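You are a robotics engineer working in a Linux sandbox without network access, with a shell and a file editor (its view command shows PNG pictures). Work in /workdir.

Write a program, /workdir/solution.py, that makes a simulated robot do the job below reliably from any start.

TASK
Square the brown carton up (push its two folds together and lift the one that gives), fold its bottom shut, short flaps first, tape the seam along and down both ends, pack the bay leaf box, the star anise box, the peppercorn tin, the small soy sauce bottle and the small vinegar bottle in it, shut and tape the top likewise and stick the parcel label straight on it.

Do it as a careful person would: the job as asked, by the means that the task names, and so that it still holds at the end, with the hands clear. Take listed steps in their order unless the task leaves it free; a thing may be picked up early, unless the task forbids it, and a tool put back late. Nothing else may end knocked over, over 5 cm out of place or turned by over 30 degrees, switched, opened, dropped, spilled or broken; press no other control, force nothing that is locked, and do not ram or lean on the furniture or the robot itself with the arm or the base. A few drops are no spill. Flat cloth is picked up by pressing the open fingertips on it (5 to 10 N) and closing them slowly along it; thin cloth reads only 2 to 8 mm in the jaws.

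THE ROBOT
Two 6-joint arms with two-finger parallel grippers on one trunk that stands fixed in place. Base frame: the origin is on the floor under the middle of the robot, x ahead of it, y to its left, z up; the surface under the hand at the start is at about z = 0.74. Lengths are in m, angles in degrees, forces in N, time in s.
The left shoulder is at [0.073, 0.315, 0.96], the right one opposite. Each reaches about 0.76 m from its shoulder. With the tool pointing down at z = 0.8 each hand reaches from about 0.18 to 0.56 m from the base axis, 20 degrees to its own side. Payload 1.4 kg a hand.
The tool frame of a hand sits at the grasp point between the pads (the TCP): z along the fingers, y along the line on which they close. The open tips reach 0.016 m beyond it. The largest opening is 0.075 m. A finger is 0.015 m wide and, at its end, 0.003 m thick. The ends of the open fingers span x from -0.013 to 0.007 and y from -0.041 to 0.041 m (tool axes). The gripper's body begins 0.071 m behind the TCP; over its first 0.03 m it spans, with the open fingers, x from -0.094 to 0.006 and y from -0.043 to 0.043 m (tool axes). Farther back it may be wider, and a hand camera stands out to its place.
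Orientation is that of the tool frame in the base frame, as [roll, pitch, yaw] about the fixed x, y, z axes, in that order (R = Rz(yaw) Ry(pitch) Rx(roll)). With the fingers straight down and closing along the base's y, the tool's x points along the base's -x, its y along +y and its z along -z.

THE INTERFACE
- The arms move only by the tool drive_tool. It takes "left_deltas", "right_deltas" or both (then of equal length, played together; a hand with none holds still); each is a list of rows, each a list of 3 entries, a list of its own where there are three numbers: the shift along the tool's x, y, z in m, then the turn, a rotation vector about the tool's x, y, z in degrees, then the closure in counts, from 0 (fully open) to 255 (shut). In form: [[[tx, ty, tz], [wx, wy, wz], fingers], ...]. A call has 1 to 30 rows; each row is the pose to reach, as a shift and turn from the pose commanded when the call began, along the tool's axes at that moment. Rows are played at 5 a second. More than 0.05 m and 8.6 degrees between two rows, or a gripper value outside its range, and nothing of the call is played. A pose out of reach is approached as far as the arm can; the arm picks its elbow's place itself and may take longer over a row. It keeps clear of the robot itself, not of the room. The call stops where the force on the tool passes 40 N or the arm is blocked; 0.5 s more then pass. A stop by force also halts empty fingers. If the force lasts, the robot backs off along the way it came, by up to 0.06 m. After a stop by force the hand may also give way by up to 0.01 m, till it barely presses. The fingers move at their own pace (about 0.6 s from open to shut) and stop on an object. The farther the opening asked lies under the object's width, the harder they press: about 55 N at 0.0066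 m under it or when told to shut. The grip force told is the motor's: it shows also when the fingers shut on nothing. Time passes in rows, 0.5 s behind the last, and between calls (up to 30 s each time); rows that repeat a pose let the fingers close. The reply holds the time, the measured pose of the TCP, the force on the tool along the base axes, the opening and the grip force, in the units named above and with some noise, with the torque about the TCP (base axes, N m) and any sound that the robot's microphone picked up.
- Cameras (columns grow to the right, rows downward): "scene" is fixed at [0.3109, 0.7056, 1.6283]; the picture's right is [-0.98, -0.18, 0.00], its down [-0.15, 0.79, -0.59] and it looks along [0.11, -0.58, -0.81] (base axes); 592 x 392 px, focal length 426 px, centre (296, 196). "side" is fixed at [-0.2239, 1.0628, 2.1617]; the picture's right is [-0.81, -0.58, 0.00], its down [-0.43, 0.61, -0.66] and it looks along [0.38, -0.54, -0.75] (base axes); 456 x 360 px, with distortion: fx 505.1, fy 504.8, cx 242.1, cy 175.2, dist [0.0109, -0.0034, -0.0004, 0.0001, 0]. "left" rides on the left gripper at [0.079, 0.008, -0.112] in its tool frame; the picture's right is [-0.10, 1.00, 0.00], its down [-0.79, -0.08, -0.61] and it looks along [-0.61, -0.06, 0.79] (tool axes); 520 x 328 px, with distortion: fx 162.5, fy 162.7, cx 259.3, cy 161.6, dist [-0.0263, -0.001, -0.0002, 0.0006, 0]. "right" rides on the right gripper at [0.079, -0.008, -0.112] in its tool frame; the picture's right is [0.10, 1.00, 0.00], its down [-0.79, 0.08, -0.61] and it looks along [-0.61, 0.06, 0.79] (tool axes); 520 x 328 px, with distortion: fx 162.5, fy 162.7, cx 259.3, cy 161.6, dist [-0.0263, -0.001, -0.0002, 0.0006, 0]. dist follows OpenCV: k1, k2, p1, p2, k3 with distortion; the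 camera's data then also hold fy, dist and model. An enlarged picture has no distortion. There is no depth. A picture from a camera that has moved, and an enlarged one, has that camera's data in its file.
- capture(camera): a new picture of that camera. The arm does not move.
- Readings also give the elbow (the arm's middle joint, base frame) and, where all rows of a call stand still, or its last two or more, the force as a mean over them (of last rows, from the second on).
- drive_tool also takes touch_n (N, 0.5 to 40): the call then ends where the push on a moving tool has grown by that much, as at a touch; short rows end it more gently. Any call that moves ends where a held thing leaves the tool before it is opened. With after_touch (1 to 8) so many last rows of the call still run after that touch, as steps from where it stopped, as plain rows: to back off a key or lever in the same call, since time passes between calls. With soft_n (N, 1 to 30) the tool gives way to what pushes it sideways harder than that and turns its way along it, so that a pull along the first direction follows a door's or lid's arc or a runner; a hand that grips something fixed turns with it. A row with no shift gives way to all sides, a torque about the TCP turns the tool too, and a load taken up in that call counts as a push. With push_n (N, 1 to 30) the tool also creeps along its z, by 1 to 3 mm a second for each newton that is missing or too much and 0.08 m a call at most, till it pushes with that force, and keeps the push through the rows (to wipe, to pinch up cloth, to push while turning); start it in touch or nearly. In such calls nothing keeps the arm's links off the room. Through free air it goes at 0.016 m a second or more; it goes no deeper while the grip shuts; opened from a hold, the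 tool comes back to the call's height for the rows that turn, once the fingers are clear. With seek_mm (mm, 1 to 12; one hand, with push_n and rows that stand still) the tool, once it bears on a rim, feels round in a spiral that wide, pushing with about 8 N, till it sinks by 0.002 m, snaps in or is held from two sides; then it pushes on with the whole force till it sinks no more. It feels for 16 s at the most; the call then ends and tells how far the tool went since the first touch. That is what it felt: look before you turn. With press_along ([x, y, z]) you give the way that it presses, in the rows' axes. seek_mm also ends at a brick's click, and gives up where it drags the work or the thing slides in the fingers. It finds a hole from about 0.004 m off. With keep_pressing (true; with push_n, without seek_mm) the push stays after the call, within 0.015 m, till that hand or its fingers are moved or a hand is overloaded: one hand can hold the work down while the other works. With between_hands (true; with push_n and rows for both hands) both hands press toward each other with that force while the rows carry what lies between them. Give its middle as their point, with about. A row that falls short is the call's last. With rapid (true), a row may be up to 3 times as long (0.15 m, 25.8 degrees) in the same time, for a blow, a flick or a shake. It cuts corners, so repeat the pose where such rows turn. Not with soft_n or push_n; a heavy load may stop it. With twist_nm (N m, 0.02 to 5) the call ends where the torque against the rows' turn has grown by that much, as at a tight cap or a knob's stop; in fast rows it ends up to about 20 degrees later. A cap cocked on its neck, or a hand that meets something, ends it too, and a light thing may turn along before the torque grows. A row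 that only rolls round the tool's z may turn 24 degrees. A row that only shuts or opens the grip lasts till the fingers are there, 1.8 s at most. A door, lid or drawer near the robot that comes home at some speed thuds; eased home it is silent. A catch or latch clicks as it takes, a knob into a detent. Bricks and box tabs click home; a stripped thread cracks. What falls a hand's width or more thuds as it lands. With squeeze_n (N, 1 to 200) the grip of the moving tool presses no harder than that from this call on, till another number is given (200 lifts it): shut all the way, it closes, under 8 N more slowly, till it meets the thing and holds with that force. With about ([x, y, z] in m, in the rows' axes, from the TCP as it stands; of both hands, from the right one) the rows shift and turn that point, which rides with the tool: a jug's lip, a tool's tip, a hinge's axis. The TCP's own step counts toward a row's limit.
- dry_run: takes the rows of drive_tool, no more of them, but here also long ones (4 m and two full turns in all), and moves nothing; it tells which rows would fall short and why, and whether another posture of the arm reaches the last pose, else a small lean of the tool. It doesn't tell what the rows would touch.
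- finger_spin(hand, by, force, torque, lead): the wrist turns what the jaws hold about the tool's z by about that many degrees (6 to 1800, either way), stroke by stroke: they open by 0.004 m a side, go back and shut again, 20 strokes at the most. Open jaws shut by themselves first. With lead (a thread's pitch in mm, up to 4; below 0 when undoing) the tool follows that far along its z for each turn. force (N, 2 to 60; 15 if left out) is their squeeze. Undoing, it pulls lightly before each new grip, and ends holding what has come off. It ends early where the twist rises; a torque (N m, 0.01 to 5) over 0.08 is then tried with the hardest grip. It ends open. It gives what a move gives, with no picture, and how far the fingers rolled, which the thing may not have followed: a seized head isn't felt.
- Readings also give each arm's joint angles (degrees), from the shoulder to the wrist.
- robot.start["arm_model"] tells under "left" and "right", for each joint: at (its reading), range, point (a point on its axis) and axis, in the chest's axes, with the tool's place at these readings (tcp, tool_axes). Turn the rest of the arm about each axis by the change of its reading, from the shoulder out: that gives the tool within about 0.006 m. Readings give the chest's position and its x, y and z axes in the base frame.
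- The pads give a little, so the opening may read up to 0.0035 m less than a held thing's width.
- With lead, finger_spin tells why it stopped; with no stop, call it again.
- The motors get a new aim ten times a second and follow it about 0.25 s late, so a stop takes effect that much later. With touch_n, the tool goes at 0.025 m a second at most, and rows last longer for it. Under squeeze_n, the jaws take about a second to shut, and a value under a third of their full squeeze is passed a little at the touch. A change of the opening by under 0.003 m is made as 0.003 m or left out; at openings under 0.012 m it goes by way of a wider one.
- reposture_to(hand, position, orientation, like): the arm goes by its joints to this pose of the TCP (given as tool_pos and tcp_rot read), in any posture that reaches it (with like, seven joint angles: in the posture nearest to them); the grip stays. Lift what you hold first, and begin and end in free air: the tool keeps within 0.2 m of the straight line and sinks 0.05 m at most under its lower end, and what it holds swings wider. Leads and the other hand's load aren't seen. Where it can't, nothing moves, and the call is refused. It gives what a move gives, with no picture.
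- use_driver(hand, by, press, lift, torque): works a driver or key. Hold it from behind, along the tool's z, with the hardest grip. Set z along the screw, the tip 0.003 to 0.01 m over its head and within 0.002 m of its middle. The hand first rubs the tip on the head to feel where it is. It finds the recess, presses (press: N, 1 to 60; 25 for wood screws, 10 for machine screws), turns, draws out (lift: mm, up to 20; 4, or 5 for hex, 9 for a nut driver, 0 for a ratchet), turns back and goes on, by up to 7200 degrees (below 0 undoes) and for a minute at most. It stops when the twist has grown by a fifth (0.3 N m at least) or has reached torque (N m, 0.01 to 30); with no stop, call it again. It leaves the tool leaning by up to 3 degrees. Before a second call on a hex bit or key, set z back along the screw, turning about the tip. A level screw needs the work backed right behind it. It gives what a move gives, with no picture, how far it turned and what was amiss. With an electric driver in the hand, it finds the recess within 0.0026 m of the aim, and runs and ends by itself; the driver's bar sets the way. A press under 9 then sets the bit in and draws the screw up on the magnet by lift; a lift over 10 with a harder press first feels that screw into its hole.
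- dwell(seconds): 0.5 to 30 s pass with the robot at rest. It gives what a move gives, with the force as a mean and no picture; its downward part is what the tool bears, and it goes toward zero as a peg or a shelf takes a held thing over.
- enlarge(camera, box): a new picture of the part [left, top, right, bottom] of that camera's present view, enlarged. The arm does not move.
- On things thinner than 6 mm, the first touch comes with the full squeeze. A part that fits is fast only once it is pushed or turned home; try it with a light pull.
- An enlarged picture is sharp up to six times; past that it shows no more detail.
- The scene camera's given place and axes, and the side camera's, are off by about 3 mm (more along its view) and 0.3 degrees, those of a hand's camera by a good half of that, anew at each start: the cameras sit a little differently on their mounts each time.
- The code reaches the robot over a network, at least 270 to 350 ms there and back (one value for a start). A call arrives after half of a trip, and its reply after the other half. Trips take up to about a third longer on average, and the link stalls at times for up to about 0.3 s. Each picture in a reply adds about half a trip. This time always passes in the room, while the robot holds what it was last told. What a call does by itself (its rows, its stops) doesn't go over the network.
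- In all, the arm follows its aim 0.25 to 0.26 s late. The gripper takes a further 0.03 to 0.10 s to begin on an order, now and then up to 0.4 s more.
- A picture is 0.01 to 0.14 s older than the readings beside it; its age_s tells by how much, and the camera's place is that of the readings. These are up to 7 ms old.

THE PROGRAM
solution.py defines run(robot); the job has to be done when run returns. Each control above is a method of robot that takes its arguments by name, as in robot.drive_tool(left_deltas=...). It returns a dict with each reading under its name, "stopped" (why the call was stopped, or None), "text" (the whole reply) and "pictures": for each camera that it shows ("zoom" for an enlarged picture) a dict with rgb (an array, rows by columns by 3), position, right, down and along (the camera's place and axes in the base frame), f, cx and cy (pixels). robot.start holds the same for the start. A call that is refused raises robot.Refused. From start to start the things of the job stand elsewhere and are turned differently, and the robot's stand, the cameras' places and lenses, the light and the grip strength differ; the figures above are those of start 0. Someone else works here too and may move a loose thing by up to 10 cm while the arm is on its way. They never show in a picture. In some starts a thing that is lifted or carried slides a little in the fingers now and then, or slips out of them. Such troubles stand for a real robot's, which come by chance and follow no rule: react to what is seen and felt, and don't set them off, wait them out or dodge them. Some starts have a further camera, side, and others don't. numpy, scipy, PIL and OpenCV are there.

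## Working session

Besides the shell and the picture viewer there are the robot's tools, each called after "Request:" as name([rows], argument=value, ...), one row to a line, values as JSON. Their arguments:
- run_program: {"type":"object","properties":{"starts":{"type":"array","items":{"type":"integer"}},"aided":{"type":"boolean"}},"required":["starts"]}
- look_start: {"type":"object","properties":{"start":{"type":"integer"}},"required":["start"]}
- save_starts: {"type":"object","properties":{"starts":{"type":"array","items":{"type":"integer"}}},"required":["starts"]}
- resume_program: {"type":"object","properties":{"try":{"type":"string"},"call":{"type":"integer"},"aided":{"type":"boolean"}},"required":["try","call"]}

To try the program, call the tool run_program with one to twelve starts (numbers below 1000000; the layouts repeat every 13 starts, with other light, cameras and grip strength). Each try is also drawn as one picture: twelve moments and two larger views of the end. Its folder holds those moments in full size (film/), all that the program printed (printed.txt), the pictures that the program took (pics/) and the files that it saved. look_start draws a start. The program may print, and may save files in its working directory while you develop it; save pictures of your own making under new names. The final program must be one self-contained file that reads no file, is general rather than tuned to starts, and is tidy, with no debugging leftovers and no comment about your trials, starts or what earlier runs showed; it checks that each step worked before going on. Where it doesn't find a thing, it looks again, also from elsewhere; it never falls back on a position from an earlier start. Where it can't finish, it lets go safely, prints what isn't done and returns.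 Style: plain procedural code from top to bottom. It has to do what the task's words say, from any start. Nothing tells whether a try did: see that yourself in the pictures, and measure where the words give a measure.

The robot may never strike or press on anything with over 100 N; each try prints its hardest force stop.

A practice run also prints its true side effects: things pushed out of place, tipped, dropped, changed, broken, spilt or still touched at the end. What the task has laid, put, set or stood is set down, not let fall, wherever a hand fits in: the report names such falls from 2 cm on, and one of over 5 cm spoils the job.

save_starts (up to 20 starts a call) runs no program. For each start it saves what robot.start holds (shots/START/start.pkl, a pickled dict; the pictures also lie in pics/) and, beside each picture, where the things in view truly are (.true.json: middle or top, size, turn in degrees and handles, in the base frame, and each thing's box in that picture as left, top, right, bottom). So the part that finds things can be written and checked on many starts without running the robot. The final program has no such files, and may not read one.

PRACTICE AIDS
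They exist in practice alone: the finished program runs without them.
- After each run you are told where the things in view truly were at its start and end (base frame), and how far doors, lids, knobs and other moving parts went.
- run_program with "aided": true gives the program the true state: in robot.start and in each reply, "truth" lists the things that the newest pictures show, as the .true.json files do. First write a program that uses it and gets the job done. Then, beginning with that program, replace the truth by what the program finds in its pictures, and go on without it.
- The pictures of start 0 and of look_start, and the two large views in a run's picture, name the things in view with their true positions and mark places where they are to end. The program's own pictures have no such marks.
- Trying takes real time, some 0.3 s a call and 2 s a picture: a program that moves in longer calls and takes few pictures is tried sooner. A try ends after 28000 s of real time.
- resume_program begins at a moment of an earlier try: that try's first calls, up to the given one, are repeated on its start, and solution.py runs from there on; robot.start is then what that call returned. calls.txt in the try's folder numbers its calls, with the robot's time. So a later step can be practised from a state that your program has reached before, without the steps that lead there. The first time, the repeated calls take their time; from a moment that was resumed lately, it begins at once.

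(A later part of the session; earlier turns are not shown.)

```bash
cd /workdir; cat new/k_tape.py
```

```text
# ---------------------------------------------------------------- taping a seam

LOW, LEVEL, RIM = TOP - 0.058, TOP + ROLLER_RADIUS, END + ROLLER_RADIUS
GUN_WAY = [(-END - 0.035, LOW, 86), (-RIM, TOP + 0.02, 86), (0.0, LEVEL, 75), (0.07, LEVEL, 40), (RIM, TOP, 40), (RIM + 0.02, TOP, 40), (RIM, LOW, 64), (RIM, LOW, 40)]
STEADIES = np.array([tip_at([x, y, TOP], leaning(way, tilt, roll)) for x in (0.035, 0.048, 0.06) for y in (0.05, 0.01, -0.03) for way in (-120, -150)
                     for tilt in (38, 48) for roll in range(-180, 180, 30)])


def on_roof(above):
    """The left hand, in the carton's frame, with a fingertip on each long flap."""
    return tip_at([0, 0.08, TOP + above], aim([0, -sin(47), -cos(47)], X))


def gun_outline(B, *stop):
    T = B @ rolling(*stop) @ WORKING
    return np.vstack([outline("right", T), carried(B @ rolling(*stop), GUN_BALLS)])


def press_room(B, poses, blocks, balls):
    """The room that the left hand has for pressing on the shut carton at B with each of some poses."""
    return np.min([ease("left", moved(B @ poses, above * UP), blocks + carton_blocks(B, SHUT, SHUT), balls) for above in (0, 0.04)], 0)


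def press_down(T, force):
    """Brings the left fingertips from above to the top of the carton at the pose T and presses there."""
    travel("left", moved(T, 0.04 * UP), room(), 0.0)
    for above, push in ((0.015, 0), (0, 0.4 * force), (0, force)):
        servo({"left": effort(moved(T, above * UP), -push * UP, free=UP * (above == 0))})


def steadying(B):
    """The left hand's pose for holding the carton down beside the seam while the gun is at its left end, and the room it has."""
    score = press_room(B, STEADIES, room("carton", "gun"), np.vstack([gun_outline(B, *stop) for stop in GUN_WAY[3:]]))
    k = (np.minimum(score, 0.65) + 0.2 * score + STEADIES[:, :2, 3] @ [-8, 2]).argmax()
    return STEADIES[k], score[k]


def taping_place(height):
    load = carried(inv(WORKING), GUN_BALLS)
    needs = [("right", rolling(*stop) @ WORKING, 0.022, load) for stop in GUN_WAY[::-1]]
    needs += [("left", T, 0.045, None) for T in (on_roof(0), on_roof(0.09), backed(corner_grip("near", 46, S["slant"]), 0.038))]
    needs += [(hand, pose((PIVOT if height == ON_FLAPS else WAIST) + 0.035 * SIDE[hand] * X) @ nips(hand)[0][::2], WIDE, None) for hand in HANDS]

    def between_hands(B):
        first = ease("left", B @ on_roof(0)[None], (), np.vstack([gun_outline(B, *stop) for stop in GUN_WAY[:3]]), 0.045)[0]
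        log("     ", B[:2, 3], round(yaw_of(B)), first.round(2), steadying(B)[1].round(2)) if S.get("verbose") else None  #dbg
        return min(first, steadying(B)[1])

    return best_place(needs, height, np.arange(35, 71, 5), between_hands, leftmost=0.0)[0]


def press_roof():
    """Presses both long flaps shut with the left hand, and keeps them so."""
    for _ in range(4):
        travel("left", S["things"]["carton"] @ on_roof(0.095), room(), WIDE)
        stayed = find_carton(["left"])
        if S["upper"] != SHUT and not close(S["things"]["carton"], S["taping place"], 0.025, 9):
            drag("near", pinch_long_flap("near"), S["taping place"])
        elif stayed:
            break
    B = S["things"]["carton"]
    go("left", B @ on_roof(0.065), step=0.015)
    shutting = [(0.04, 2, WIDE), (0.03, 7, 0.065), (0.02, 10, 0.05), (0.01, 12, 0.04)] if S["upper"] != SHUT else [(0.012, 0, 0.034), (0, 6, 0.034)]
    for above, force, S["opening"]["left"] in [(0.055, 0, WIDE), *shutting, (0, 15, 0.034), (0, 15, 0.034)]:
        miss = servo({"left": effort(B @ on_roof(above), -force * UP, free=UP * (above == 0))})["left"]
    log("  roof", mm(miss), truth_line("roof"))  #dbg
    if abs(miss[2]) > 0.012:
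        raise Trouble("the long flaps do not lie flat")
    expect(B, SHUT, S["lower"])


def roll_to(y, z, slope, way, force):
    """Takes the gun's roller to y and z over the seam, pushing along a way; returns the y and z where it has got to."""
    B = S["things"]["carton"]
    G, way = B @ rolling(y, z, slope), B[:3, :3] @ way
    T = G @ WORKING
    moment = np.cross(apply(G, ROLLER) - T[:3, 3], force * way)
    S["trim"]["right"] = S["trim"]["right"] - way * (way @ S["trim"]["right"])
    miss = servo({"right": effort(T, force * way, moment, way, apply(inv(WORKING), ROLLER))}, 0.012)["right"] @ B[:3, :3]
    log("  roll", mm([y, z]), round(slope), round(force, 1), "at", mm(miss + [0, y, z]), "trim", mm(S["trim"]["right"] @ B[:3, :3]), true_roller(), said())  #dbg
    if np.linalg.norm(miss) > 0.075:
        raise Trouble("the tape gun has lost the carton")
    return np.array([y, z]) + miss[1:]


def working_grip():
    if gun_room(S["things"]["gun"], WORKING[None])[0] < 0.15:
        park_gun()
    return WORKING


def roll_on_top(y, slope):
    """Rolls the gun along the carton's top to y; returns the roller's height."""
    z = roll_to(y, LEVEL, slope, -UP, 5)[1]
    if z < LEVEL - 0.016:
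        raise Trouble("the tape gun has slipped off the carton's top")
    return z


def tape_up():
    """Rolls the tape up the carton's right end and sets the roller on its top; the carton's place is put right by where the wall is felt."""
    travel("right", S["things"]["carton"] @ rolling(*GUN_WAY[0]) @ WORKING, room())
    for y in (-RIM - 0.02, -RIM - 0.008):
        roll_to(y, LOW, 86, NONE, 0)
    for force in (2, 5, 5):
        wall = roll_to(-RIM, LOW, 86, Y, force)[0]
    wall = max([roll_to(wall, z, 86, Y, np.interp(z, [TOP - 0.03, TOP], [5, 3]))[0] for z in np.linspace(LOW, TOP - 0.002, 7)[1:]][:-1])
    slid = max(0, wall + RIM - 0.009)
    S["things"]["carton"] = S["things"]["carton"] @ pose(slid * Y)
    for start in wall - slid + np.array([0.024, 0.038]):
        for back, above, force in ((0.024, 0.016, 0), (0.012, 0.014, 0), (0, 0.01, 0), (0, 0, 2.5), (0, 0, 5)):
            z = roll_to(start - back, LEVEL + above, 86, -UP * (force > 0), force)[1]
        if z > LEVEL - 0.012:
            return start
    raise Trouble("the tape gun does not get onto the carton's top")


def tape_along(start):
    """Rolls the tape along the seam, while the left hand moves from the flaps to beside the seam; returns the roller's height."""
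    B = S["things"]["carton"]
    for y in np.linspace(start, 0.0, 7)[1:]:
        roll_on_top(y, np.interp(y, [-0.1, -0.03], [86, 75]))
    go("left", here("left"), backed(here("left"), 0.1), step=0.015)
    travel("left", rest_pose("left"), room(), 0.0)
    for y in np.linspace(0.0, 0.07, 5)[1:]:
        top = roll_on_top(y, np.interp(y, [0, 0.07], [75, 40]))
    press_down(B @ steadying(B)[0], 19)
    for y, force in ((0.085, 6), (0.093, 6), (0.101, 5.5), (0.109, 3.5)):
        roll_to(y, top, 40, -UP, force)
    return top


def tape_down(top):
    """Rolls the tape down the carton's left end, cuts it and takes both hands away."""
    for y, z in ((END + 0.004, top + 0.003), (RIM + 0.02, top), (RIM + 0.02, top - 0.024), (RIM + 0.008, top - 0.024)):
        reached = roll_to(y, z, 40, NONE, 0)
    if reached[1] > top - 0.012:
        raise Trouble("the tape gun does not get over the carton's edge")
    wall = roll_to(RIM, z, 40, -Y, 2.5)[0]
    for z in np.linspace(z, top - LEVEL + LOW, 6):
        wall = max(roll_to(wall, z, 40, -Y, 5.8)[0], RIM - 0.025)
    for slope in (48, 56, 64):
        roll_to(wall, z, slope, -Y, 4.5)
    roll_to(wall + 0.02, z, 50, NONE, 0)
    go("left", here("left"), backed(here("left"), 0.08), step=0.015)
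    rest("left")
    go("right", S["things"]["carton"] @ rolling(wall + 0.03, TOP + 0.07, 50) @ WORKING, step=0.015)


def look_at_tape():
    """Looks at the shut carton's right end and, for as long as some of the tape does not show, from elsewhere; tells whether none is missing."""
    find_carton()
    pictures, B = [], S["things"]["carton"]
    for hand, place, facing in (("right", [0, -END, 0.03], -Y), ("left", [0, 0.04, TOP], unit(Y + UP)), ("right", [0, -0.04, TOP], UP)):
        travel(hand, lookout(hand, apply(B, place), B[:3, :3] @ facing), room())
        pictures += glance(B[:3, 3])
        for picture in pictures[-3:]: keep("taped", picture["rgb"])  #dbg
        rest(hand)
        shows = tape_shows(pictures)
        if shows.min() > 0:
            break
    return S["upper"] == SHUT and shows.min() >= 0


def tape_seam():
    """Lays one strip of tape up the carton's right end, along the seam and down its left end, and looks at it."""
    take_gun(working_grip)
    press_roof()
    tape_down(tape_along(tape_up()))
    lay_gun(S["held"]["right"]["place"])
    if not look_at_tape():
        raise Trouble("the tape does not lie all along the seam")
```

```bash
cd /workdir; cat new/g_sight.py; cat new/z_run.py
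```

```text
# ---------------------------------------------------------------- finding the squared carton by its edges

def edge_maps(picture):
    """For a fine and a coarse search, and eight directions each: how much more of an edge there is at a pixel than round about."""
    if "edges" not in picture:
        logs = np.log(cv2.GaussianBlur(picture["rgb"].astype(np.float32), (0, 0), 0.9) + 10)
        shades = np.dstack([logs.mean(2), 1.5 * (logs[..., 0] - logs[..., 2])])
        gx, gy = (cv2.Sobel(shades, cv2.CV_32F, *order) / 8 for order in ((1, 0), (0, 1)))
        fine, coarse = [], []
        for angle in np.arange(8) * 22.5:
            over, along = (np.linalg.norm(float(cos(a)) * gx + float(sin(a)) * gy, axis=2) for a in (angle, angle + 90))
            edge = np.maximum(over - 1.5 * along, 0)
            edge /= edge + 0.025
            wide = cv2.dilate(cv2.GaussianBlur(edge, (0, 0), 1), np.ones((7, 7), np.uint8))
            fine.append(cv2.GaussianBlur(edge, (0, 0), 1.3) - cv2.blur(edge, (31, 31)))
            coarse.append(cv2.GaussianBlur(wide, (0, 0), 1.5) - cv2.blur(wide, (41, 41)))
        picture["edges"] = np.vstack(fine), np.vstack(coarse)
    return picture["edges"]


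def carton_edges(upper, lower):
    """Points on the carton's edges and the edges' directions there, in its own frame."""
    lines = [([a * ON_SIDE, b * END, -HALF[2]], [a * ON_SIDE, b * END, HALF[2]]) for a in (-1, 1) for b in (-1, 1)]
    if upper == SHUT:
        lines += [([x, -END, TOP], [x, END, TOP]) for x in (-TAPE / 2, TAPE / 2)]
    for name, (F, low, high) in panels(upper, lower).items():
        if "wall" not in name:
            angle = (lower if "below" in name else upper)[name.split()[0]]
            rim = apply(F, [[x, CARD / 2 if angle < 70 else CARD, z] for x, z in ((low[0], 0), (low[0], high[2]), (high[0], high[2]), (high[0], 0))])
            lines += (list(zip(rim, rim[1:])) if angle < 70 else []) + ([(rim[0], rim[3])] if angle > 30 else [])
    rows = [np.r_[p, unit(np.subtract(b, a))] for a, b in lines for p in np.linspace(a, b, 2 * round(np.linalg.norm(np.subtract(b, a)) / 0.01) + 1)[1::2]]
    return np.array(rows)


def unhidden(points, eye, upper, lower):
    """Which points, in the carton's frame, none of its panels hides from an eye."""
    free, starts = np.ones(len(points), bool), points + 0.008 * unit(eye - points)
    for F, low, high in panels(upper, lower).values():
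        a, b = apply(inv(F), starts) - CARD / 2 * Y, apply(inv(F), eye) - CARD / 2 * Y
        share = a[:, 1] / (a[:, 1] - b[1] + 1e-9)
        hit = (a + share[:, None] * (b - a))[:, ::2]
        free &= ~((share > 0) & (share < 1) & (hit > np.array(low)[::2] - 0.003).all(1) & (hit < np.array(high)[::2] + 0.003).all(1))
    return free


def edge_match(picture, edges, B, level):
    """For each of many poses of the carton, the sum of the edge map over its edges' points, and how many of them are in sight."""
    places = B[:, None, :3, 3] + edges[:, :3] @ B[:, :3, :3].transpose(0, 2, 1)
    uv, distance = project(picture, places)
    way = project(picture, places + 0.004 * edges[:, 3:] @ B[:, :3, :3].transpose(0, 2, 1))[0] - uv
    weight = (sample(picture["sight"], uv, cv2.INTER_NEAREST) > distance + 0.01) * np.minimum(np.linalg.norm(way, axis=-1) / 3, 1)
    uv[..., 1] += np.round(np.arctan2(-way[..., 0], way[..., 1]) * 8 / math.pi) % 8 * len(picture["rgb"])
    return (weight * sample(edge_maps(picture)[level], uv)).sum(1), weight.sum(1)


def fit_carton(pictures, within, turn, before, upper, lower):
    """The carton, shifted and turned on the table from where it was before, as it best fits the pictures; its walls' shear; and how clearly it shows."""
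    edges, loose = carton_edges(upper, lower), upper == lower == OPEN

    def poses(numbers, sheared=True):
        shear = np.eye(3) + sheared * loose * (rot(UP, numbers[:, 3]) - np.eye(3)) * X
        return pose(before[:3, 3] + numbers[:, :3] * (X + Y), rot(UP, numbers[:, 2]) @ before[:3, :3] @ shear)

    def judge(near, level, every=1):
        back = inv(poses(near[None], False)[0])
        shown = [edges[unhidden(edges[:, :3], apply(back, picture["T"][:3, 3]), upper, lower)][::every] for picture in pictures]
        return lambda numbers: np.sum([edge_match(picture, own, poses(numbers), level) for picture, own in zip(pictures, shown) if len(own)], 0)

    tries = np.pad(lattice((-within, -within), (within, within), 0.007, np.arange(-turn, turn + 1, 4)), ((0, 0), (0, 1)))
    rough, results = judge(np.zeros(4), 1, 3), []
    for start in [np.zeros(4)] + peaks(tries, np.concatenate([rough(part)[0] for part in np.array_split(tries, len(tries) // 2000)]), 4, 0.02):
        for level, spread in [(1, [0.005, 0.005, 3, 6])] * (1 + loose) + [(0, [0.003, 0.003, 1.5, 2.5])]:
            fine = judge(start, level)
            start = best_of(lambda numbers: fine(numbers)[0], start, spread, 4, 80)[0]
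        results.append((*fine(start[None])[:, 0], start))
    total, count, best = max(results, key=lambda result: result[0])
    rival = max([other for other, _, numbers in results if np.linalg.norm((numbers - best)[:3] * [1, 1, 0.002]) > 0.02] + [0])
    D.setdefault("fits", []).append("%.2f/%.2f/%d" % (total / (count + 40), 1 - rival / max(total, 1e-6), count))  #dbg
    return poses(best[None], False)[0], loose * best[3], total / (count + 40) * (1 if rival < 0.87 * total else 0.5)


def expect(B, upper, lower):
    """Notes how the carton is about to lie, and that it may instead be found as it was."""
    S["other_ways"] = [(S["things"]["carton"], S["upper"], S["lower"])]
    S["things"]["carton"], S["upper"], S["lower"] = B, dict(upper), dict(lower)


def find_carton(free=HANDS):
    """Finds the squared carton anew, at need with the free hands looking from elsewhere; tells whether it has stayed where it was."""
    before, pictures = S["things"]["carton"], []
    ways = [(before, S["upper"], S["lower"])] + S["other_ways"]
    for k, (radius, within, turn) in enumerate(((0.22, 0.13, 32), (0.32, 0.13, 64), (0.36, 0.2, 88))):
        stations = look_out(free if k == 2 else (), before[:3, 3])
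        pictures = pictures * (k < 2) + glance(before[:3, 3], radius)
        fits = [(*fit_carton(pictures, within, turn, *way), *way[1:]) for way in ways]
        B, shear, score, upper, lower = max(fits, key=lambda fit: fit[2] * (1.2 if fit is fits[0] else 1))
        carton_seen(pictures, B, fits)  #dbg
        if score > 0.13:
            S.update(shear=shear, upper=upper, lower=lower, other_ways=[])
            return has_stayed("carton", B, stations)
    raise Trouble("the carton is not to be seen as it should stand")


def stands():
    return S["things"]["carton"][2, 2] > 0.9


def tape_shows(pictures):
    """For spots along the shut carton's seam and down its ends: 1 if they show tape, which is redder than the card beside it, -1 if they are bare, 0 if unseen."""
    B = S["things"]["carton"]
    spots = np.array([[0, y, TOP, *UP] for y in np.linspace(-0.1, 0.1, 11)] + [[0, s * END, TOP - z, *(s * Y)] for s in (-1, 1) for z in (0.012, 0.022, 0.032, 0.042)])
    places = np.stack([apply(B, spots[:, :3] + x * X) for x in (-0.008, 0, 0.008, -0.047, -0.037, 0.037, 0.047)])
    best = np.full(len(spots), -9.0)
    for picture in pictures:
        logs = np.log(cv2.GaussianBlur(picture["rgb"].astype(np.float32), (0, 0), 1.2) + 5)
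        red = sample(logs[..., 0] - logs[..., 1], project(picture, places)[0])
        seen = in_sight(picture, places).all(0) & ((unit(picture["T"][:3, 3] - places[0]) * (spots[:, 3:] @ B[:3, :3].T)).sum(1) > 0.25)
        best[seen] = np.maximum(best, red[:3].mean(0) - red[3:].mean(0))[seen]
    log("  tape", (np.maximum(best, -0.99) * 100).round().astype(int))  #dbg
    return np.where(best > np.where(spots[:, 5] > 0, 0.085, 0.025), 1, -1) * (best > -9)


# ---------------------------------------------------------------- the job

STEPS = [
    ("look at the table", survey),
    ("lay the tape gun ready", park_gun),
    ("square the carton up", square_up),
    ("stand the carton on its top flaps", stand_on_flaps),
    ("fold its bottom flaps", lambda: fold_flaps(ON_FLAPS)),
    ("tape its bottom", tape_seam),
    ("turn it over", turn_over),
    ("pack the goods", pack),
    ("fold its top flaps", lambda: fold_flaps(ON_BOTTOM)),
    ("tape its top", tape_seam),
    ("move it off the tape gun's place", shift_carton),
    ("lay the label on it", put_label),
    ("press the label on", press_label),
    ("put the tape gun back", return_gun),
]


def note_loss(hand):
    """Where a hand has lost what it held, that is to be sought below it; what has fallen into the open carton is packed."""
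    held = S["held"][hand]
    if held and abs(width(hand) - held["width"]) > 0.006:
        empty(hand)
        T = here(hand) @ inv(held["grip"])
        inside = held["name"] in GOODS and (np.abs(apply(inv(S["things"]["carton"]), T[:3, 3]))[:2] < HALF[:2]).all()
        if not inside:
            S["things"][held["name"]] = placed(*T[:2, 3], held["place"][2, 3], yaw_of(T))


def let_go():
    """Ends all pushing, takes the hands out of the work and puts back what they still hold."""
    wait(1)
    for hand in HANDS:
        note_loss(hand)
    for hand in sorted(HANDS, key=lambda hand: S["held"][hand] is not None):
        with contextlib.suppress(Trouble, S["robot"].Refused):
            go(hand, here(hand))
            if not S["held"][hand]:
                empty(hand)
                jaws(hand, min(width(hand) + 0.012, WIDE))
            if apart(here(hand), rest_pose(hand))[0] > 0.03:
                play({hand: way_out(hand, told(hand), room())})
            if S["held"][hand]:
                (lay_gun if hand == "right" else stand_good)(S["held"][hand]["place"])
            rest(hand)


def attempt(what, step):
    """Tries a step a few times, each time from how things are found to be; tells whether it was done."""
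    for tries in range(4):
        try:
            if tries and S.get("upper"):
                find_carton()
            step()
            return True
        except (Trouble, S["robot"].Refused) as trouble:
            print(f"Could not {what}: {trouble}.")
            if failed(trouble, tries): return False  #dbg
            if "edges" in S:
                let_go()
    return False


def run(robot):
    begin(robot)
    for n, (what, step) in enumerate(STEPS):
        if skip(n):  #dbg
            continue  #dbg
        if not attempt(what, step):
            print("Not done: " + "; ".join(what for what, _ in STEPS[n:]) + ".")
            return
        checkpoint(n)  #dbg
    print("The carton is packed, taped and labelled.")
```

```bash
cd /workdir; ls runs/110_start1001/pics | grep png | tr '\n' ' '; echo; head -c 600 runs/110_start1001/calls.txt; wc -l runs/110_start1001/calls.txt; cat tmp/mont.py
```

```text
000_left.png 000_right.png 000_scene.png 000_side.png 005_left.png 007_right.png 010_left.png 011_right.png 014_left.png 015_right.png 017_left.png 018_right.png 021_left.png 022_right.png 024_left.png 026_right.png 028_left.png 029_right.png 032_left.png 033_right.png 038_zoom.png 039_zoom.png 040_zoom.png 041_zoom.png 042_zoom.png 043_zoom.png 044_left.png 045_right.png 048_zoom.png 049_zoom.png 050_right.png 069_zoom.png 070_zoom.png 071_left.png 072_right.png 095_zoom.png 096_zoom.png 097_left.png 098_right.png 125_zoom.png 126_zoom.png 127_left.png 128_right.png 149_zoom.png 151_zoom.png 152_left.png 153_right.png 194_zoom.png 195_zoom.png 196_left.png 197_right.png 201_zoom.png 202_zoom.png 204_left.png 205_right.png 219_zoom.png 220_zoom.png 221_left.png 222_right.png 226_zoom.png 227_zoom.png 228_left.png 229_right.png 265_zoom.png 266_zoom.png 267_left.png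 268_right.png 294_zoom.png 295_zoom.png 296_left.png 297_right.png 312_zoom.png 313_zoom.png 314_right.png 321_zoom.png 322_zoom.png 323_left.png 399_zoom.png 400_zoom.png 401_left.png 404_zoom.png 405_zoom.png 406_left.png 407_right.png 410_zoom.png 411_zoom.png 412_left.png 413_right.png 417_zoom.png 418_zoom.png 419_left.png 420_right.png 427_zoom.png 428_zoom.png 429_left.png 430_right.png 433_zoom.png 434_zoom.png 435_right.png 444_zoom.png 445_zoom.png 446_left.png 518_zoom.png 519_zoom.png 520_left.png 524_zoom.png 525_zoom.png 526_left.png 527_right.png 530_zoom.png 531_zoom.png 532_left.png 533_right.png 536_zoom.png 537_zoom.png 538_left.png 539_right.png 546_zoom.png 547_zoom.png 548_left.png 549_right.png 552_zoom.png 553_zoom.png 555_right.png 562_zoom.png 563_zoom.png 564_left.png 636_zoom.png 637_zoom.png 638_left.png 641_zoom.png 642_zoom.png 643_left.png 644_right.png 647_zoom.png 648_zoom.png 649_left.png 650_right.png 654_zoom.png 655_zoom.png 656_left.png 657_right.png 664_zoom.png 665_zoom.png 666_left.png 667_right.png 670_zoom.png 671_zoom.png 672_right.png 679_zoom.png 680_zoom.png 681_left.png 753_zoom.png 754_zoom.png 755_left.png 758_zoom.png 759_zoom.png 760_left.png 761_right.png 764_zoom.png 765_zoom.png 766_left.png 767_right.png 770_zoom.png 771_zoom.png 772_left.png 773_right.png 
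1 3.9 s drive_tool
2 11.8 s drive_tool
3 16.8 s drive_tool
4 17.1 s capture
5 17.6 s capture
6 23.3 s drive_tool
7 23.6 s capture
8 24.1 s capture
9 29.7 s drive_tool
10 30.0 s capture
11 30.6 s capture
12 33.0 s drive_tool
13 33.4 s capture
14 33.8 s capture
15 40.3 s drive_tool
16 40.6 s capture
17 41.1 s capture
18 44.9 s drive_tool
19 45.3 s capture
20 45.8 s capture
21 49.3 s drive_tool
22 49.6 s capture
23 50.1 s capture
24 53.9 s drive_tool
25 54.3 s capture
26 54.8 s capture
27 74.2 s drive_tool
28 79.9 s drive_tool
29 80.2 s enlarge
30 80.7 s enlarge
31 81.2 s enlarge
32 81.8 s enlarg726 runs/110_start1001/calls.txt
#!/usr/bin/env python3
"""mont.py rundir n n n ... [-w width] -> tmp/mont.jpg"""
import sys,glob,cv2,numpy as np
a=sys.argv[1:]; W=520
if '-w' in a: i=a.index('-w'); W=int(a[i+1]); a=a[:i]+a[i+2:]
ims=[]
for x in a:
    if not x.isdigit() or '_' in x: run=glob.glob(f'/workdir/runs/{x}*')[0]; continue
    for f in glob.glob(f'{run}/pics/{int(x):03d}_*.png'):
        im=cv2.resize(cv2.imread(f),(W,W*2//3),interpolation=cv2.INTER_AREA); cv2.putText(im,run[-2:]+' '+f.split('/')[-1][:-4],(4,16),cv2.FONT_HERSHEY_SIMPLEX,0.55,(0,255,255),2); ims.append(im)
n=3 if len(ims)>4 else 2
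ims+=[np.zeros_like(ims[0])]*(-len(ims)%n)
cv2.imwrite('/workdir/tmp/mont.jpg',np.vstack([np.hstack(ims[i:i+n]) for i in range(0,len(ims),n)]),[1,88])
```

View /workdir/runs/110_start1001/film.png

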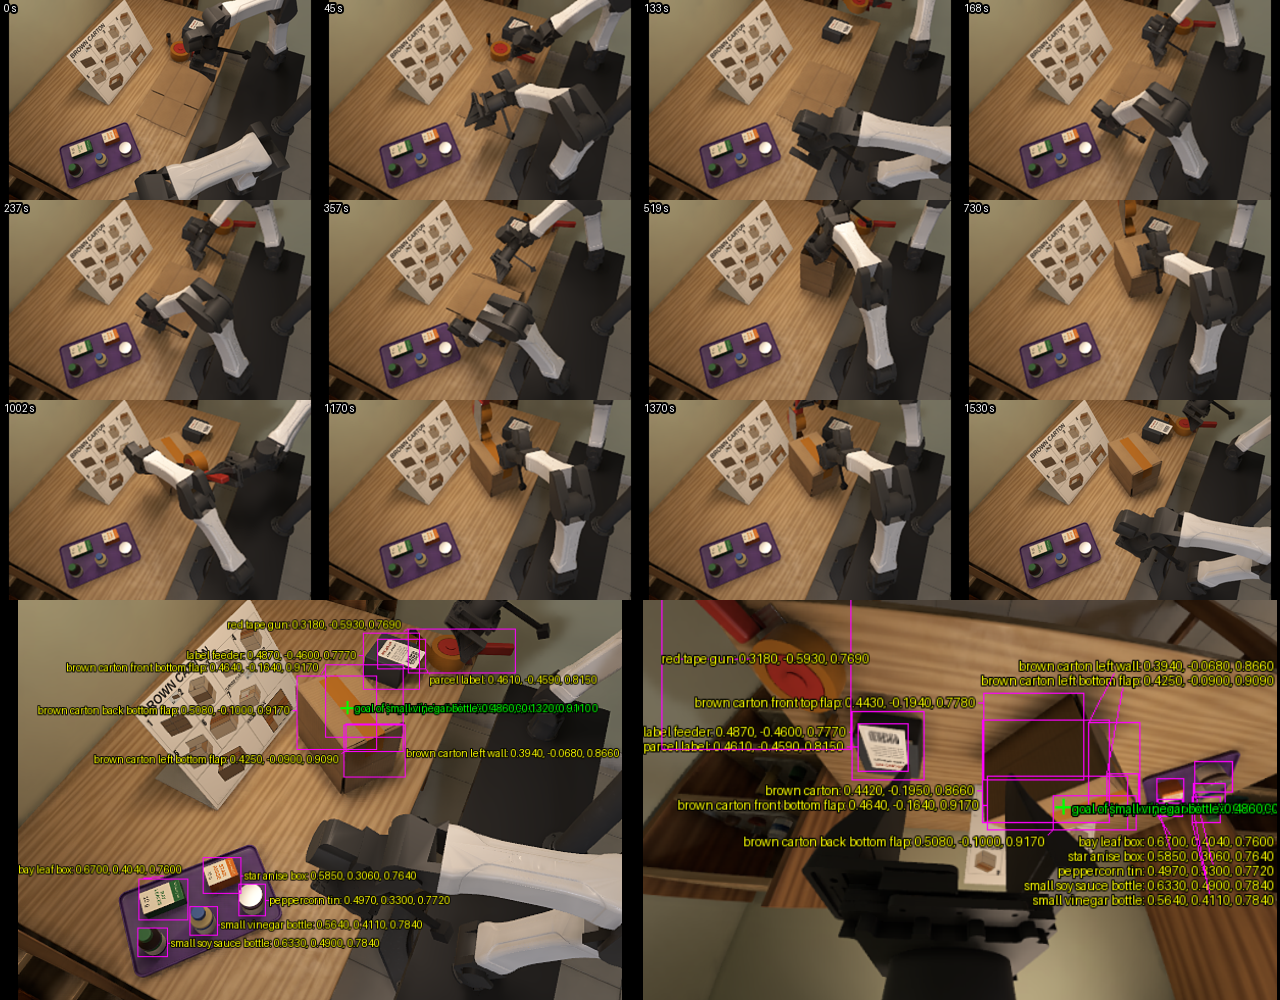

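```bash
cd /workdir; python3 tmp/mont.py 110_start1001 410 411 413 417 418 419 427 428 430 -w 600; python3 - <<'E'
import cv2,numpy as np
im=cv2.imread('/workdir/tmp/mont.jpg').astype(np.float32)/255
cv2.imwrite('/workdir/tmp/mont.jpg',(im**0.6*255).astype(np.uint8))
E
```

```text
(no output)
```

View /workdir/tmp/mont.jpg

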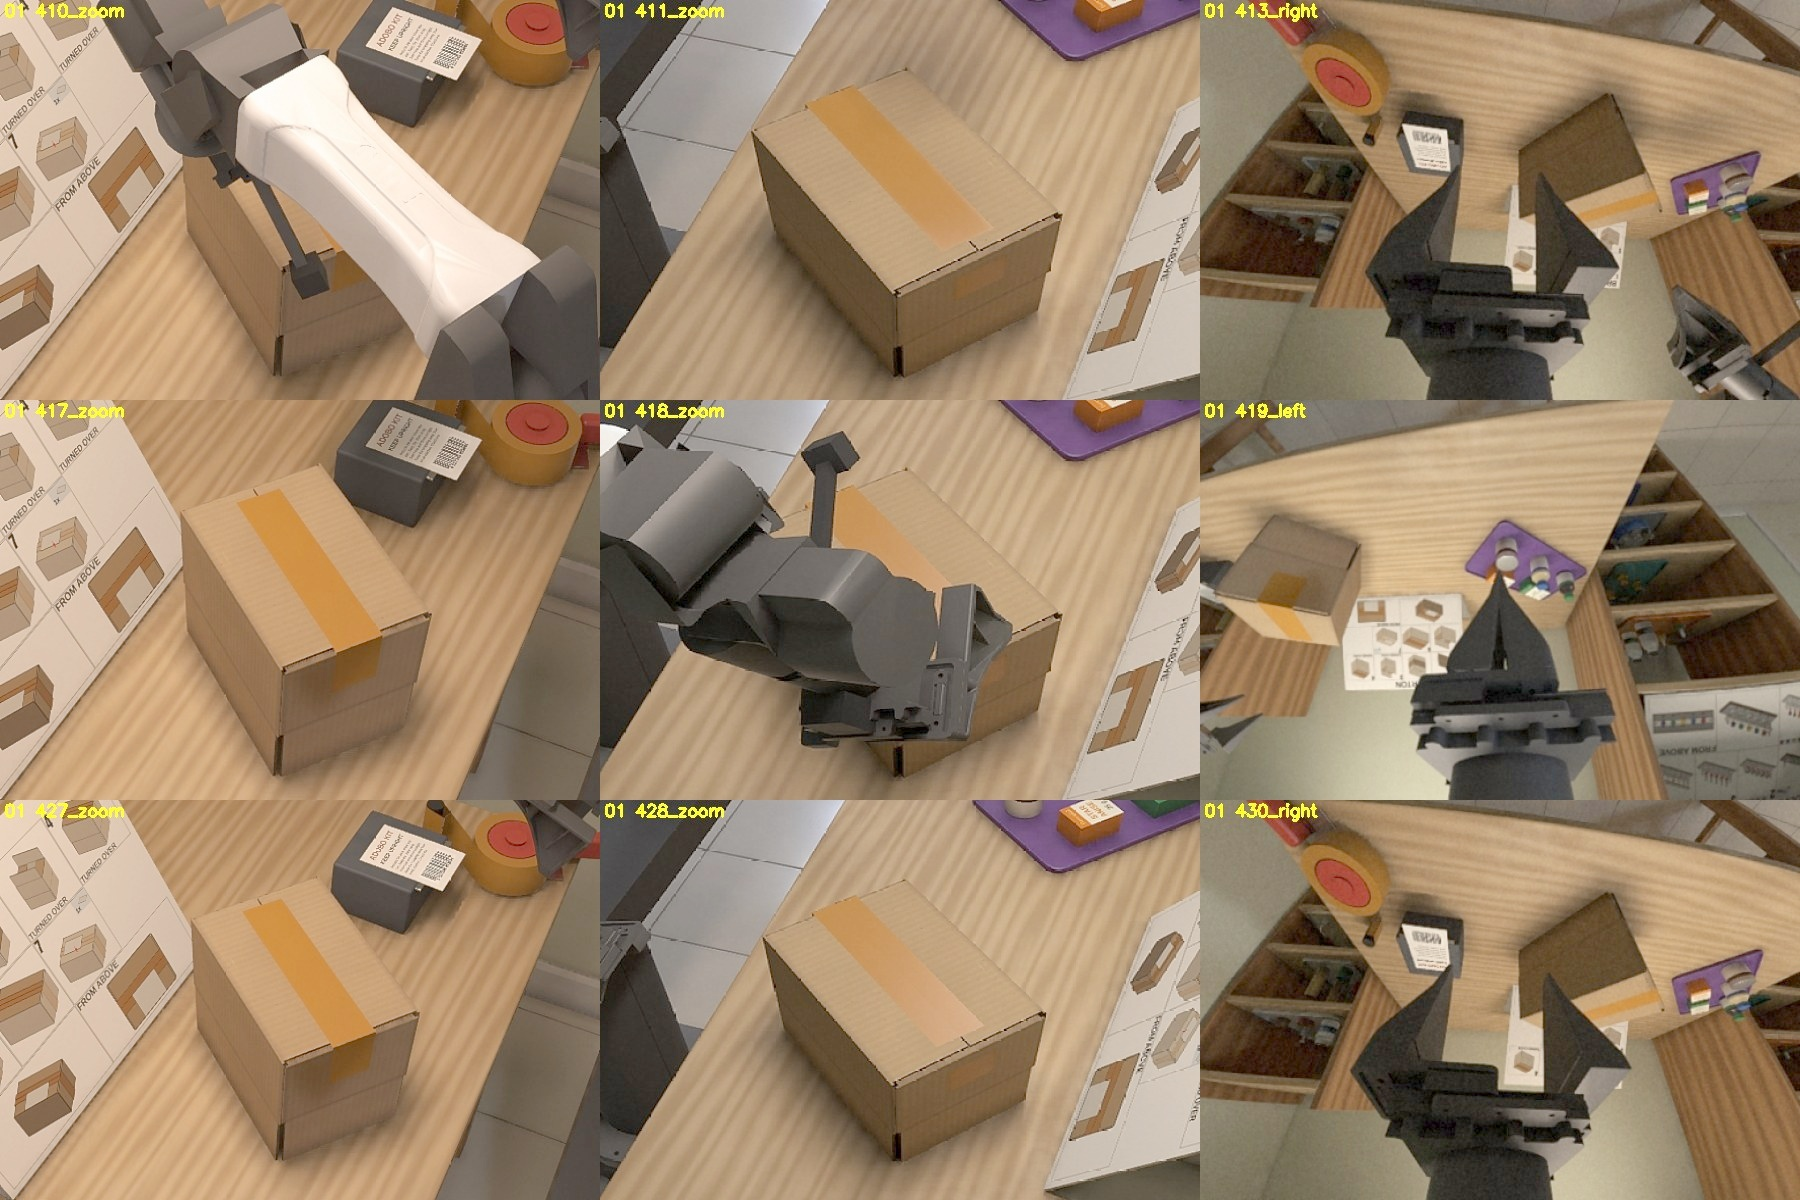

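```bash
cd /workdir; python3 - <<'E'
import cv2,numpy as np,glob
R='/workdir/runs/110_start1001/pics/'
ims=[]
for n in (405,411,525,531,537,547,642,648,655,665,759,765,771):
    f=glob.glob(R+f'{n}_zoom.png')
    if not f: continue
    im=cv2.imread(f[0]); h,w=im.shape[:2]
    print(n,im.shape)
    im=im[int(h*.1):int(h*.98),int(w*.2):int(w*.85)]
    im=cv2.resize(im,(440,400),interpolation=cv2.INTER_AREA)
    im=((im/255.)**0.55*255).astype(np.uint8)
    cv2.putText(im,str(n),(4,16),0,0.6,(0,255,255),2); ims.append(im)
ims=ims[:12]
cv2.imwrite('/workdir/tmp/mont.jpg',np.vstack([np.hstack(ims[i:i+4]) for i in range(0,12,4)]),[1,90])
E
```

```text
405 (360, 456, 3)
411 (360, 456, 3)
525 (360, 456, 3)
531 (360, 456, 3)
537 (360, 456, 3)
547 (360, 456, 3)
642 (360, 456, 3)
648 (360, 456, 3)
655 (360, 456, 3)
665 (360, 456, 3)
759 (360, 456, 3)
765 (360, 456, 3)
771 (360, 456, 3)
```

View /workdir/tmp/mont.jpg

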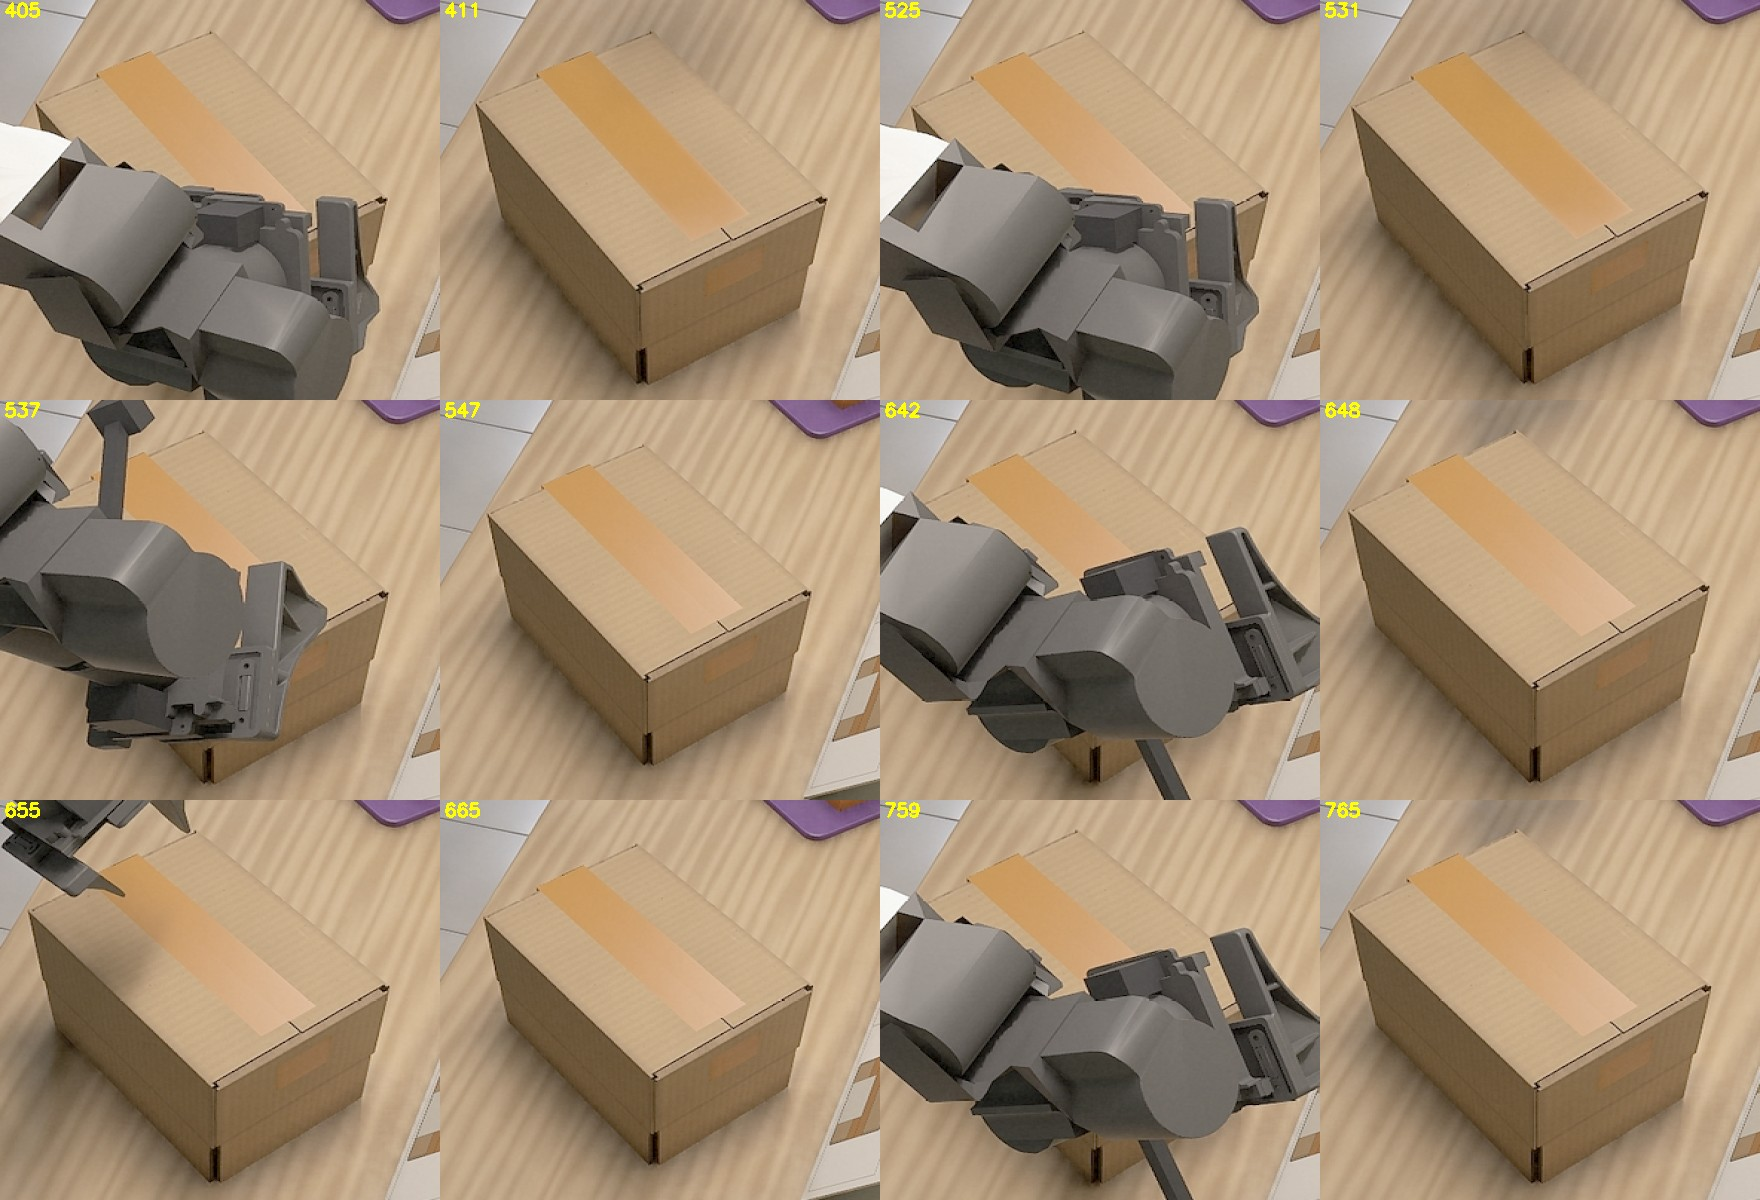

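```bash
cd /workdir; grep -n "ROLLER\b\|ROLLER_RADIUS\|^WORKING\|def rolling" new/*.py | head; sed -n '/^def rolling/,/^$/p' new/h_gun.py; sed -n '/^def true_roller/,/^$/p' dev/dev.py; ls runs | grep '^109'; f=$(ls -d runs/109_* | head -1); grep -n "roll\|tape \[" $f/log.txt | head -48 | cut -c1-170
```

```text
new/f_shapes.py:45:ROLLER, ROLLER_RADIUS = np.array([0.1415, -0.0505, 0.0]), 0.012
new/f_shapes.py:48:                       beads(ROLLER - 0.017 * UP, ROLLER + 0.017 * UP, ROLLER_RADIUS, n=3), beads([0.105, -0.025, -0.011], [0.105, -0.025, 0.011], 0.018, n=2)])
new/f_shapes.py:51:WORKING = pose(HANDLE, leaning(0, 10, 180))
new/f_shapes.py:59:def rolling(y, z, slope):
new/f_shapes.py:62:    return pose([0, y, z] - R @ ROLLER, R)
new/k_tape.py:3:LOW, LEVEL, RIM = TOP - 0.058, TOP + ROLLER_RADIUS, END + ROLLER_RADIUS
new/k_tape.py:77:    moment = np.cross(apply(G, ROLLER) - T[:3, 3], force * way)
new/k_tape.py:79:    miss = servo({"right": effort(T, force * way, moment, way, apply(inv(WORKING), ROLLER))}, 0.012)["right"] @ B[:3, :3]
def true_roller(look=True):
    if look and not (aided() and CHATTY): return ""
    if look: D["recent"] = {}; peek(list(S["whole"])[-1])
    t = D["recent"].get("red tape gun"); B = true_carton()
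    if not t or B is None: return ""
    G = here("right") @ inv(WORKING); c = np.array(t["centre"]); d = np.array(t["handles"][0]) - c
    R = Rot.align_vectors([unit(d), G[:3, 2]], [unit([-0.094, -0.017, 0]), [0, 0, 1]], [100, 1])[0].as_matrix()
    return f"true {mm(apply(inv(B), c + D['shift'] + R @ ROLLER))} box {mm(apply(inv(S['things']['carton']), B[:3, 3])[:2])}"

109_start130
109_start131
109_start133
109_start134
109_start135
109_start137
109_start138
109_start139
109_start141
109_start142
58:roll far 45.0 [8 6 0] [-1. 2. -3.]
59:roll far 80.0 [5 5 -1] [0. 1. -1.]
60:roll far 46 [3 1 0] [-1. 0. 1.]
63:roll near 80.0 [-1 1 0] [-0. 0. 0.]
64:roll near 46 [2 1 0] [0. -0. -0.]
71:roll [-146 -5] 86 0 at [0 -147 -10] trim [0 1 3]
72:roll [-134 -5] 86 0 at [0 -134 -6] trim [0 2 4]
73:roll [-126 -5] 86 2 at [-2 -123 -8] trim [2 0 5]
74:roll [-126 -5] 86 5 at [-2 -116 -8] trim [3 0 7]
75:roll [-126 -5] 86 5 at [-2 -115 -8] trim [5 0 9]
76:roll [-115 4] 86 5.0 at [2 -112 3] trim [4 0 10]
77:roll [-115 13] 86 5.0 at [0 -112 10] trim [4 0 12]
78:roll [-115 23] 86 5.0 at [0 -111 20] trim [4 0 13] heard: rip
79:roll [-115 32] 86 4.4 at [-1 -111 32] trim [4 0 13] heard: rip
80:roll [-115 41] 86 3.8 at [-1 -111 42] trim [5 0 13]
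81:roll [-115 50] 86 3.1 at [1 -111 52] trim [5 0 11] heard: rip
82:roll [-116 80] 86 0 at [2 -118 82] trim [3 1 10]
83:roll [-104 78] 86 0 at [2 -105 86] trim [1 1 5]
84:roll [-92 74] 86 0 at [0 -92 74] trim [1 1 5]
85:roll [-92 64] 86 2.5 at [8 -98 73] trim [-4 5 0] heard: rip
86:roll [-92 64] 86 5 at [3 -94 72] trim [-7 6 0] heard: rip
87:roll [-77 64] 82 5 at [-1 -81 72] trim [-6 9 0]
88:roll [-62 64] 80 5 at [0 -63 72] trim [-6 10 0] heard: rip
89:roll [-46 64] 78 5 at [0 -46 72] trim [-6 10 0] heard: rip
90:roll [-31 64] 75 5 at [0 -30 72] trim [-6 9 0] heard: rip
91:roll [-15 64] 75 5 at [0 -17 72] trim [-6 11 0] heard: rip
92:roll [0 64] 75 5 at [1 -2 72] trim [-6 12 0]
93:roll [18 64] 66 5 at [-2 24 72] trim [-5 7 0] heard: rip
94:roll [35 64] 58 5 at [-4 37 71] trim [-2 6 0]
95:roll [53 64] 49 5 at [-4 52 69] trim [1 6 0] heard: rip
96:roll [70 64] 40 5 at [-4 69 68] trim [3 7 0] heard: rip
97:roll [85 68] 40 6 at [-4 82 68] trim [6 9 0] heard: rip
98:roll [93 68] 40 6 at [-3 91 67] trim [8 10 0]
99:roll [101 68] 40 5.5 at [0 101 68] trim [9 10 0] heard: rip
100:roll [109 68] 40 3.5 at [2 109 69] trim [7 10 0]
101:roll [118 71] 40 0 at [5 124 69] trim [4 6 2]
102:roll [146 68] 40 0 at [2 148 66] trim [3 4 3]
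103:roll [146 44] 40 0 at [4 149 51] trim [0 1 -1]
104:roll [134 44] 40 0 at [-1 136 40] trim [1 0 1]
105:roll [126 44] 40 2.5 at [-2 125 45] trim [2 0 1] heard: rip
106:roll [125 44] 40 5.8 at [-3 123 44] trim [4 0 1]
107:roll [123 35] 40 5.8 at [-4 115 40] trim [7 0 -3]
108:roll [115 26] 40 5.8 at [3 114 27] trim [5 0 -3] heard: rip
109:roll [114 16] 40 5.8 at [2 114 17] trim [4 0 -4] heard: rip
110:roll [114 7] 40 5.8 at [2 114 8] trim [3 0 -4]
111:roll [114 -2] 40 5.8 at [1 114 -2] trim [2 0 -4]
112:roll [114 -2] 48 4.5 at [1 113 -8] trim [1 0 0]
113:roll [114 -2] 56 4.5 at [7 115 5] trim [-4 0 -5] heard: snap
```

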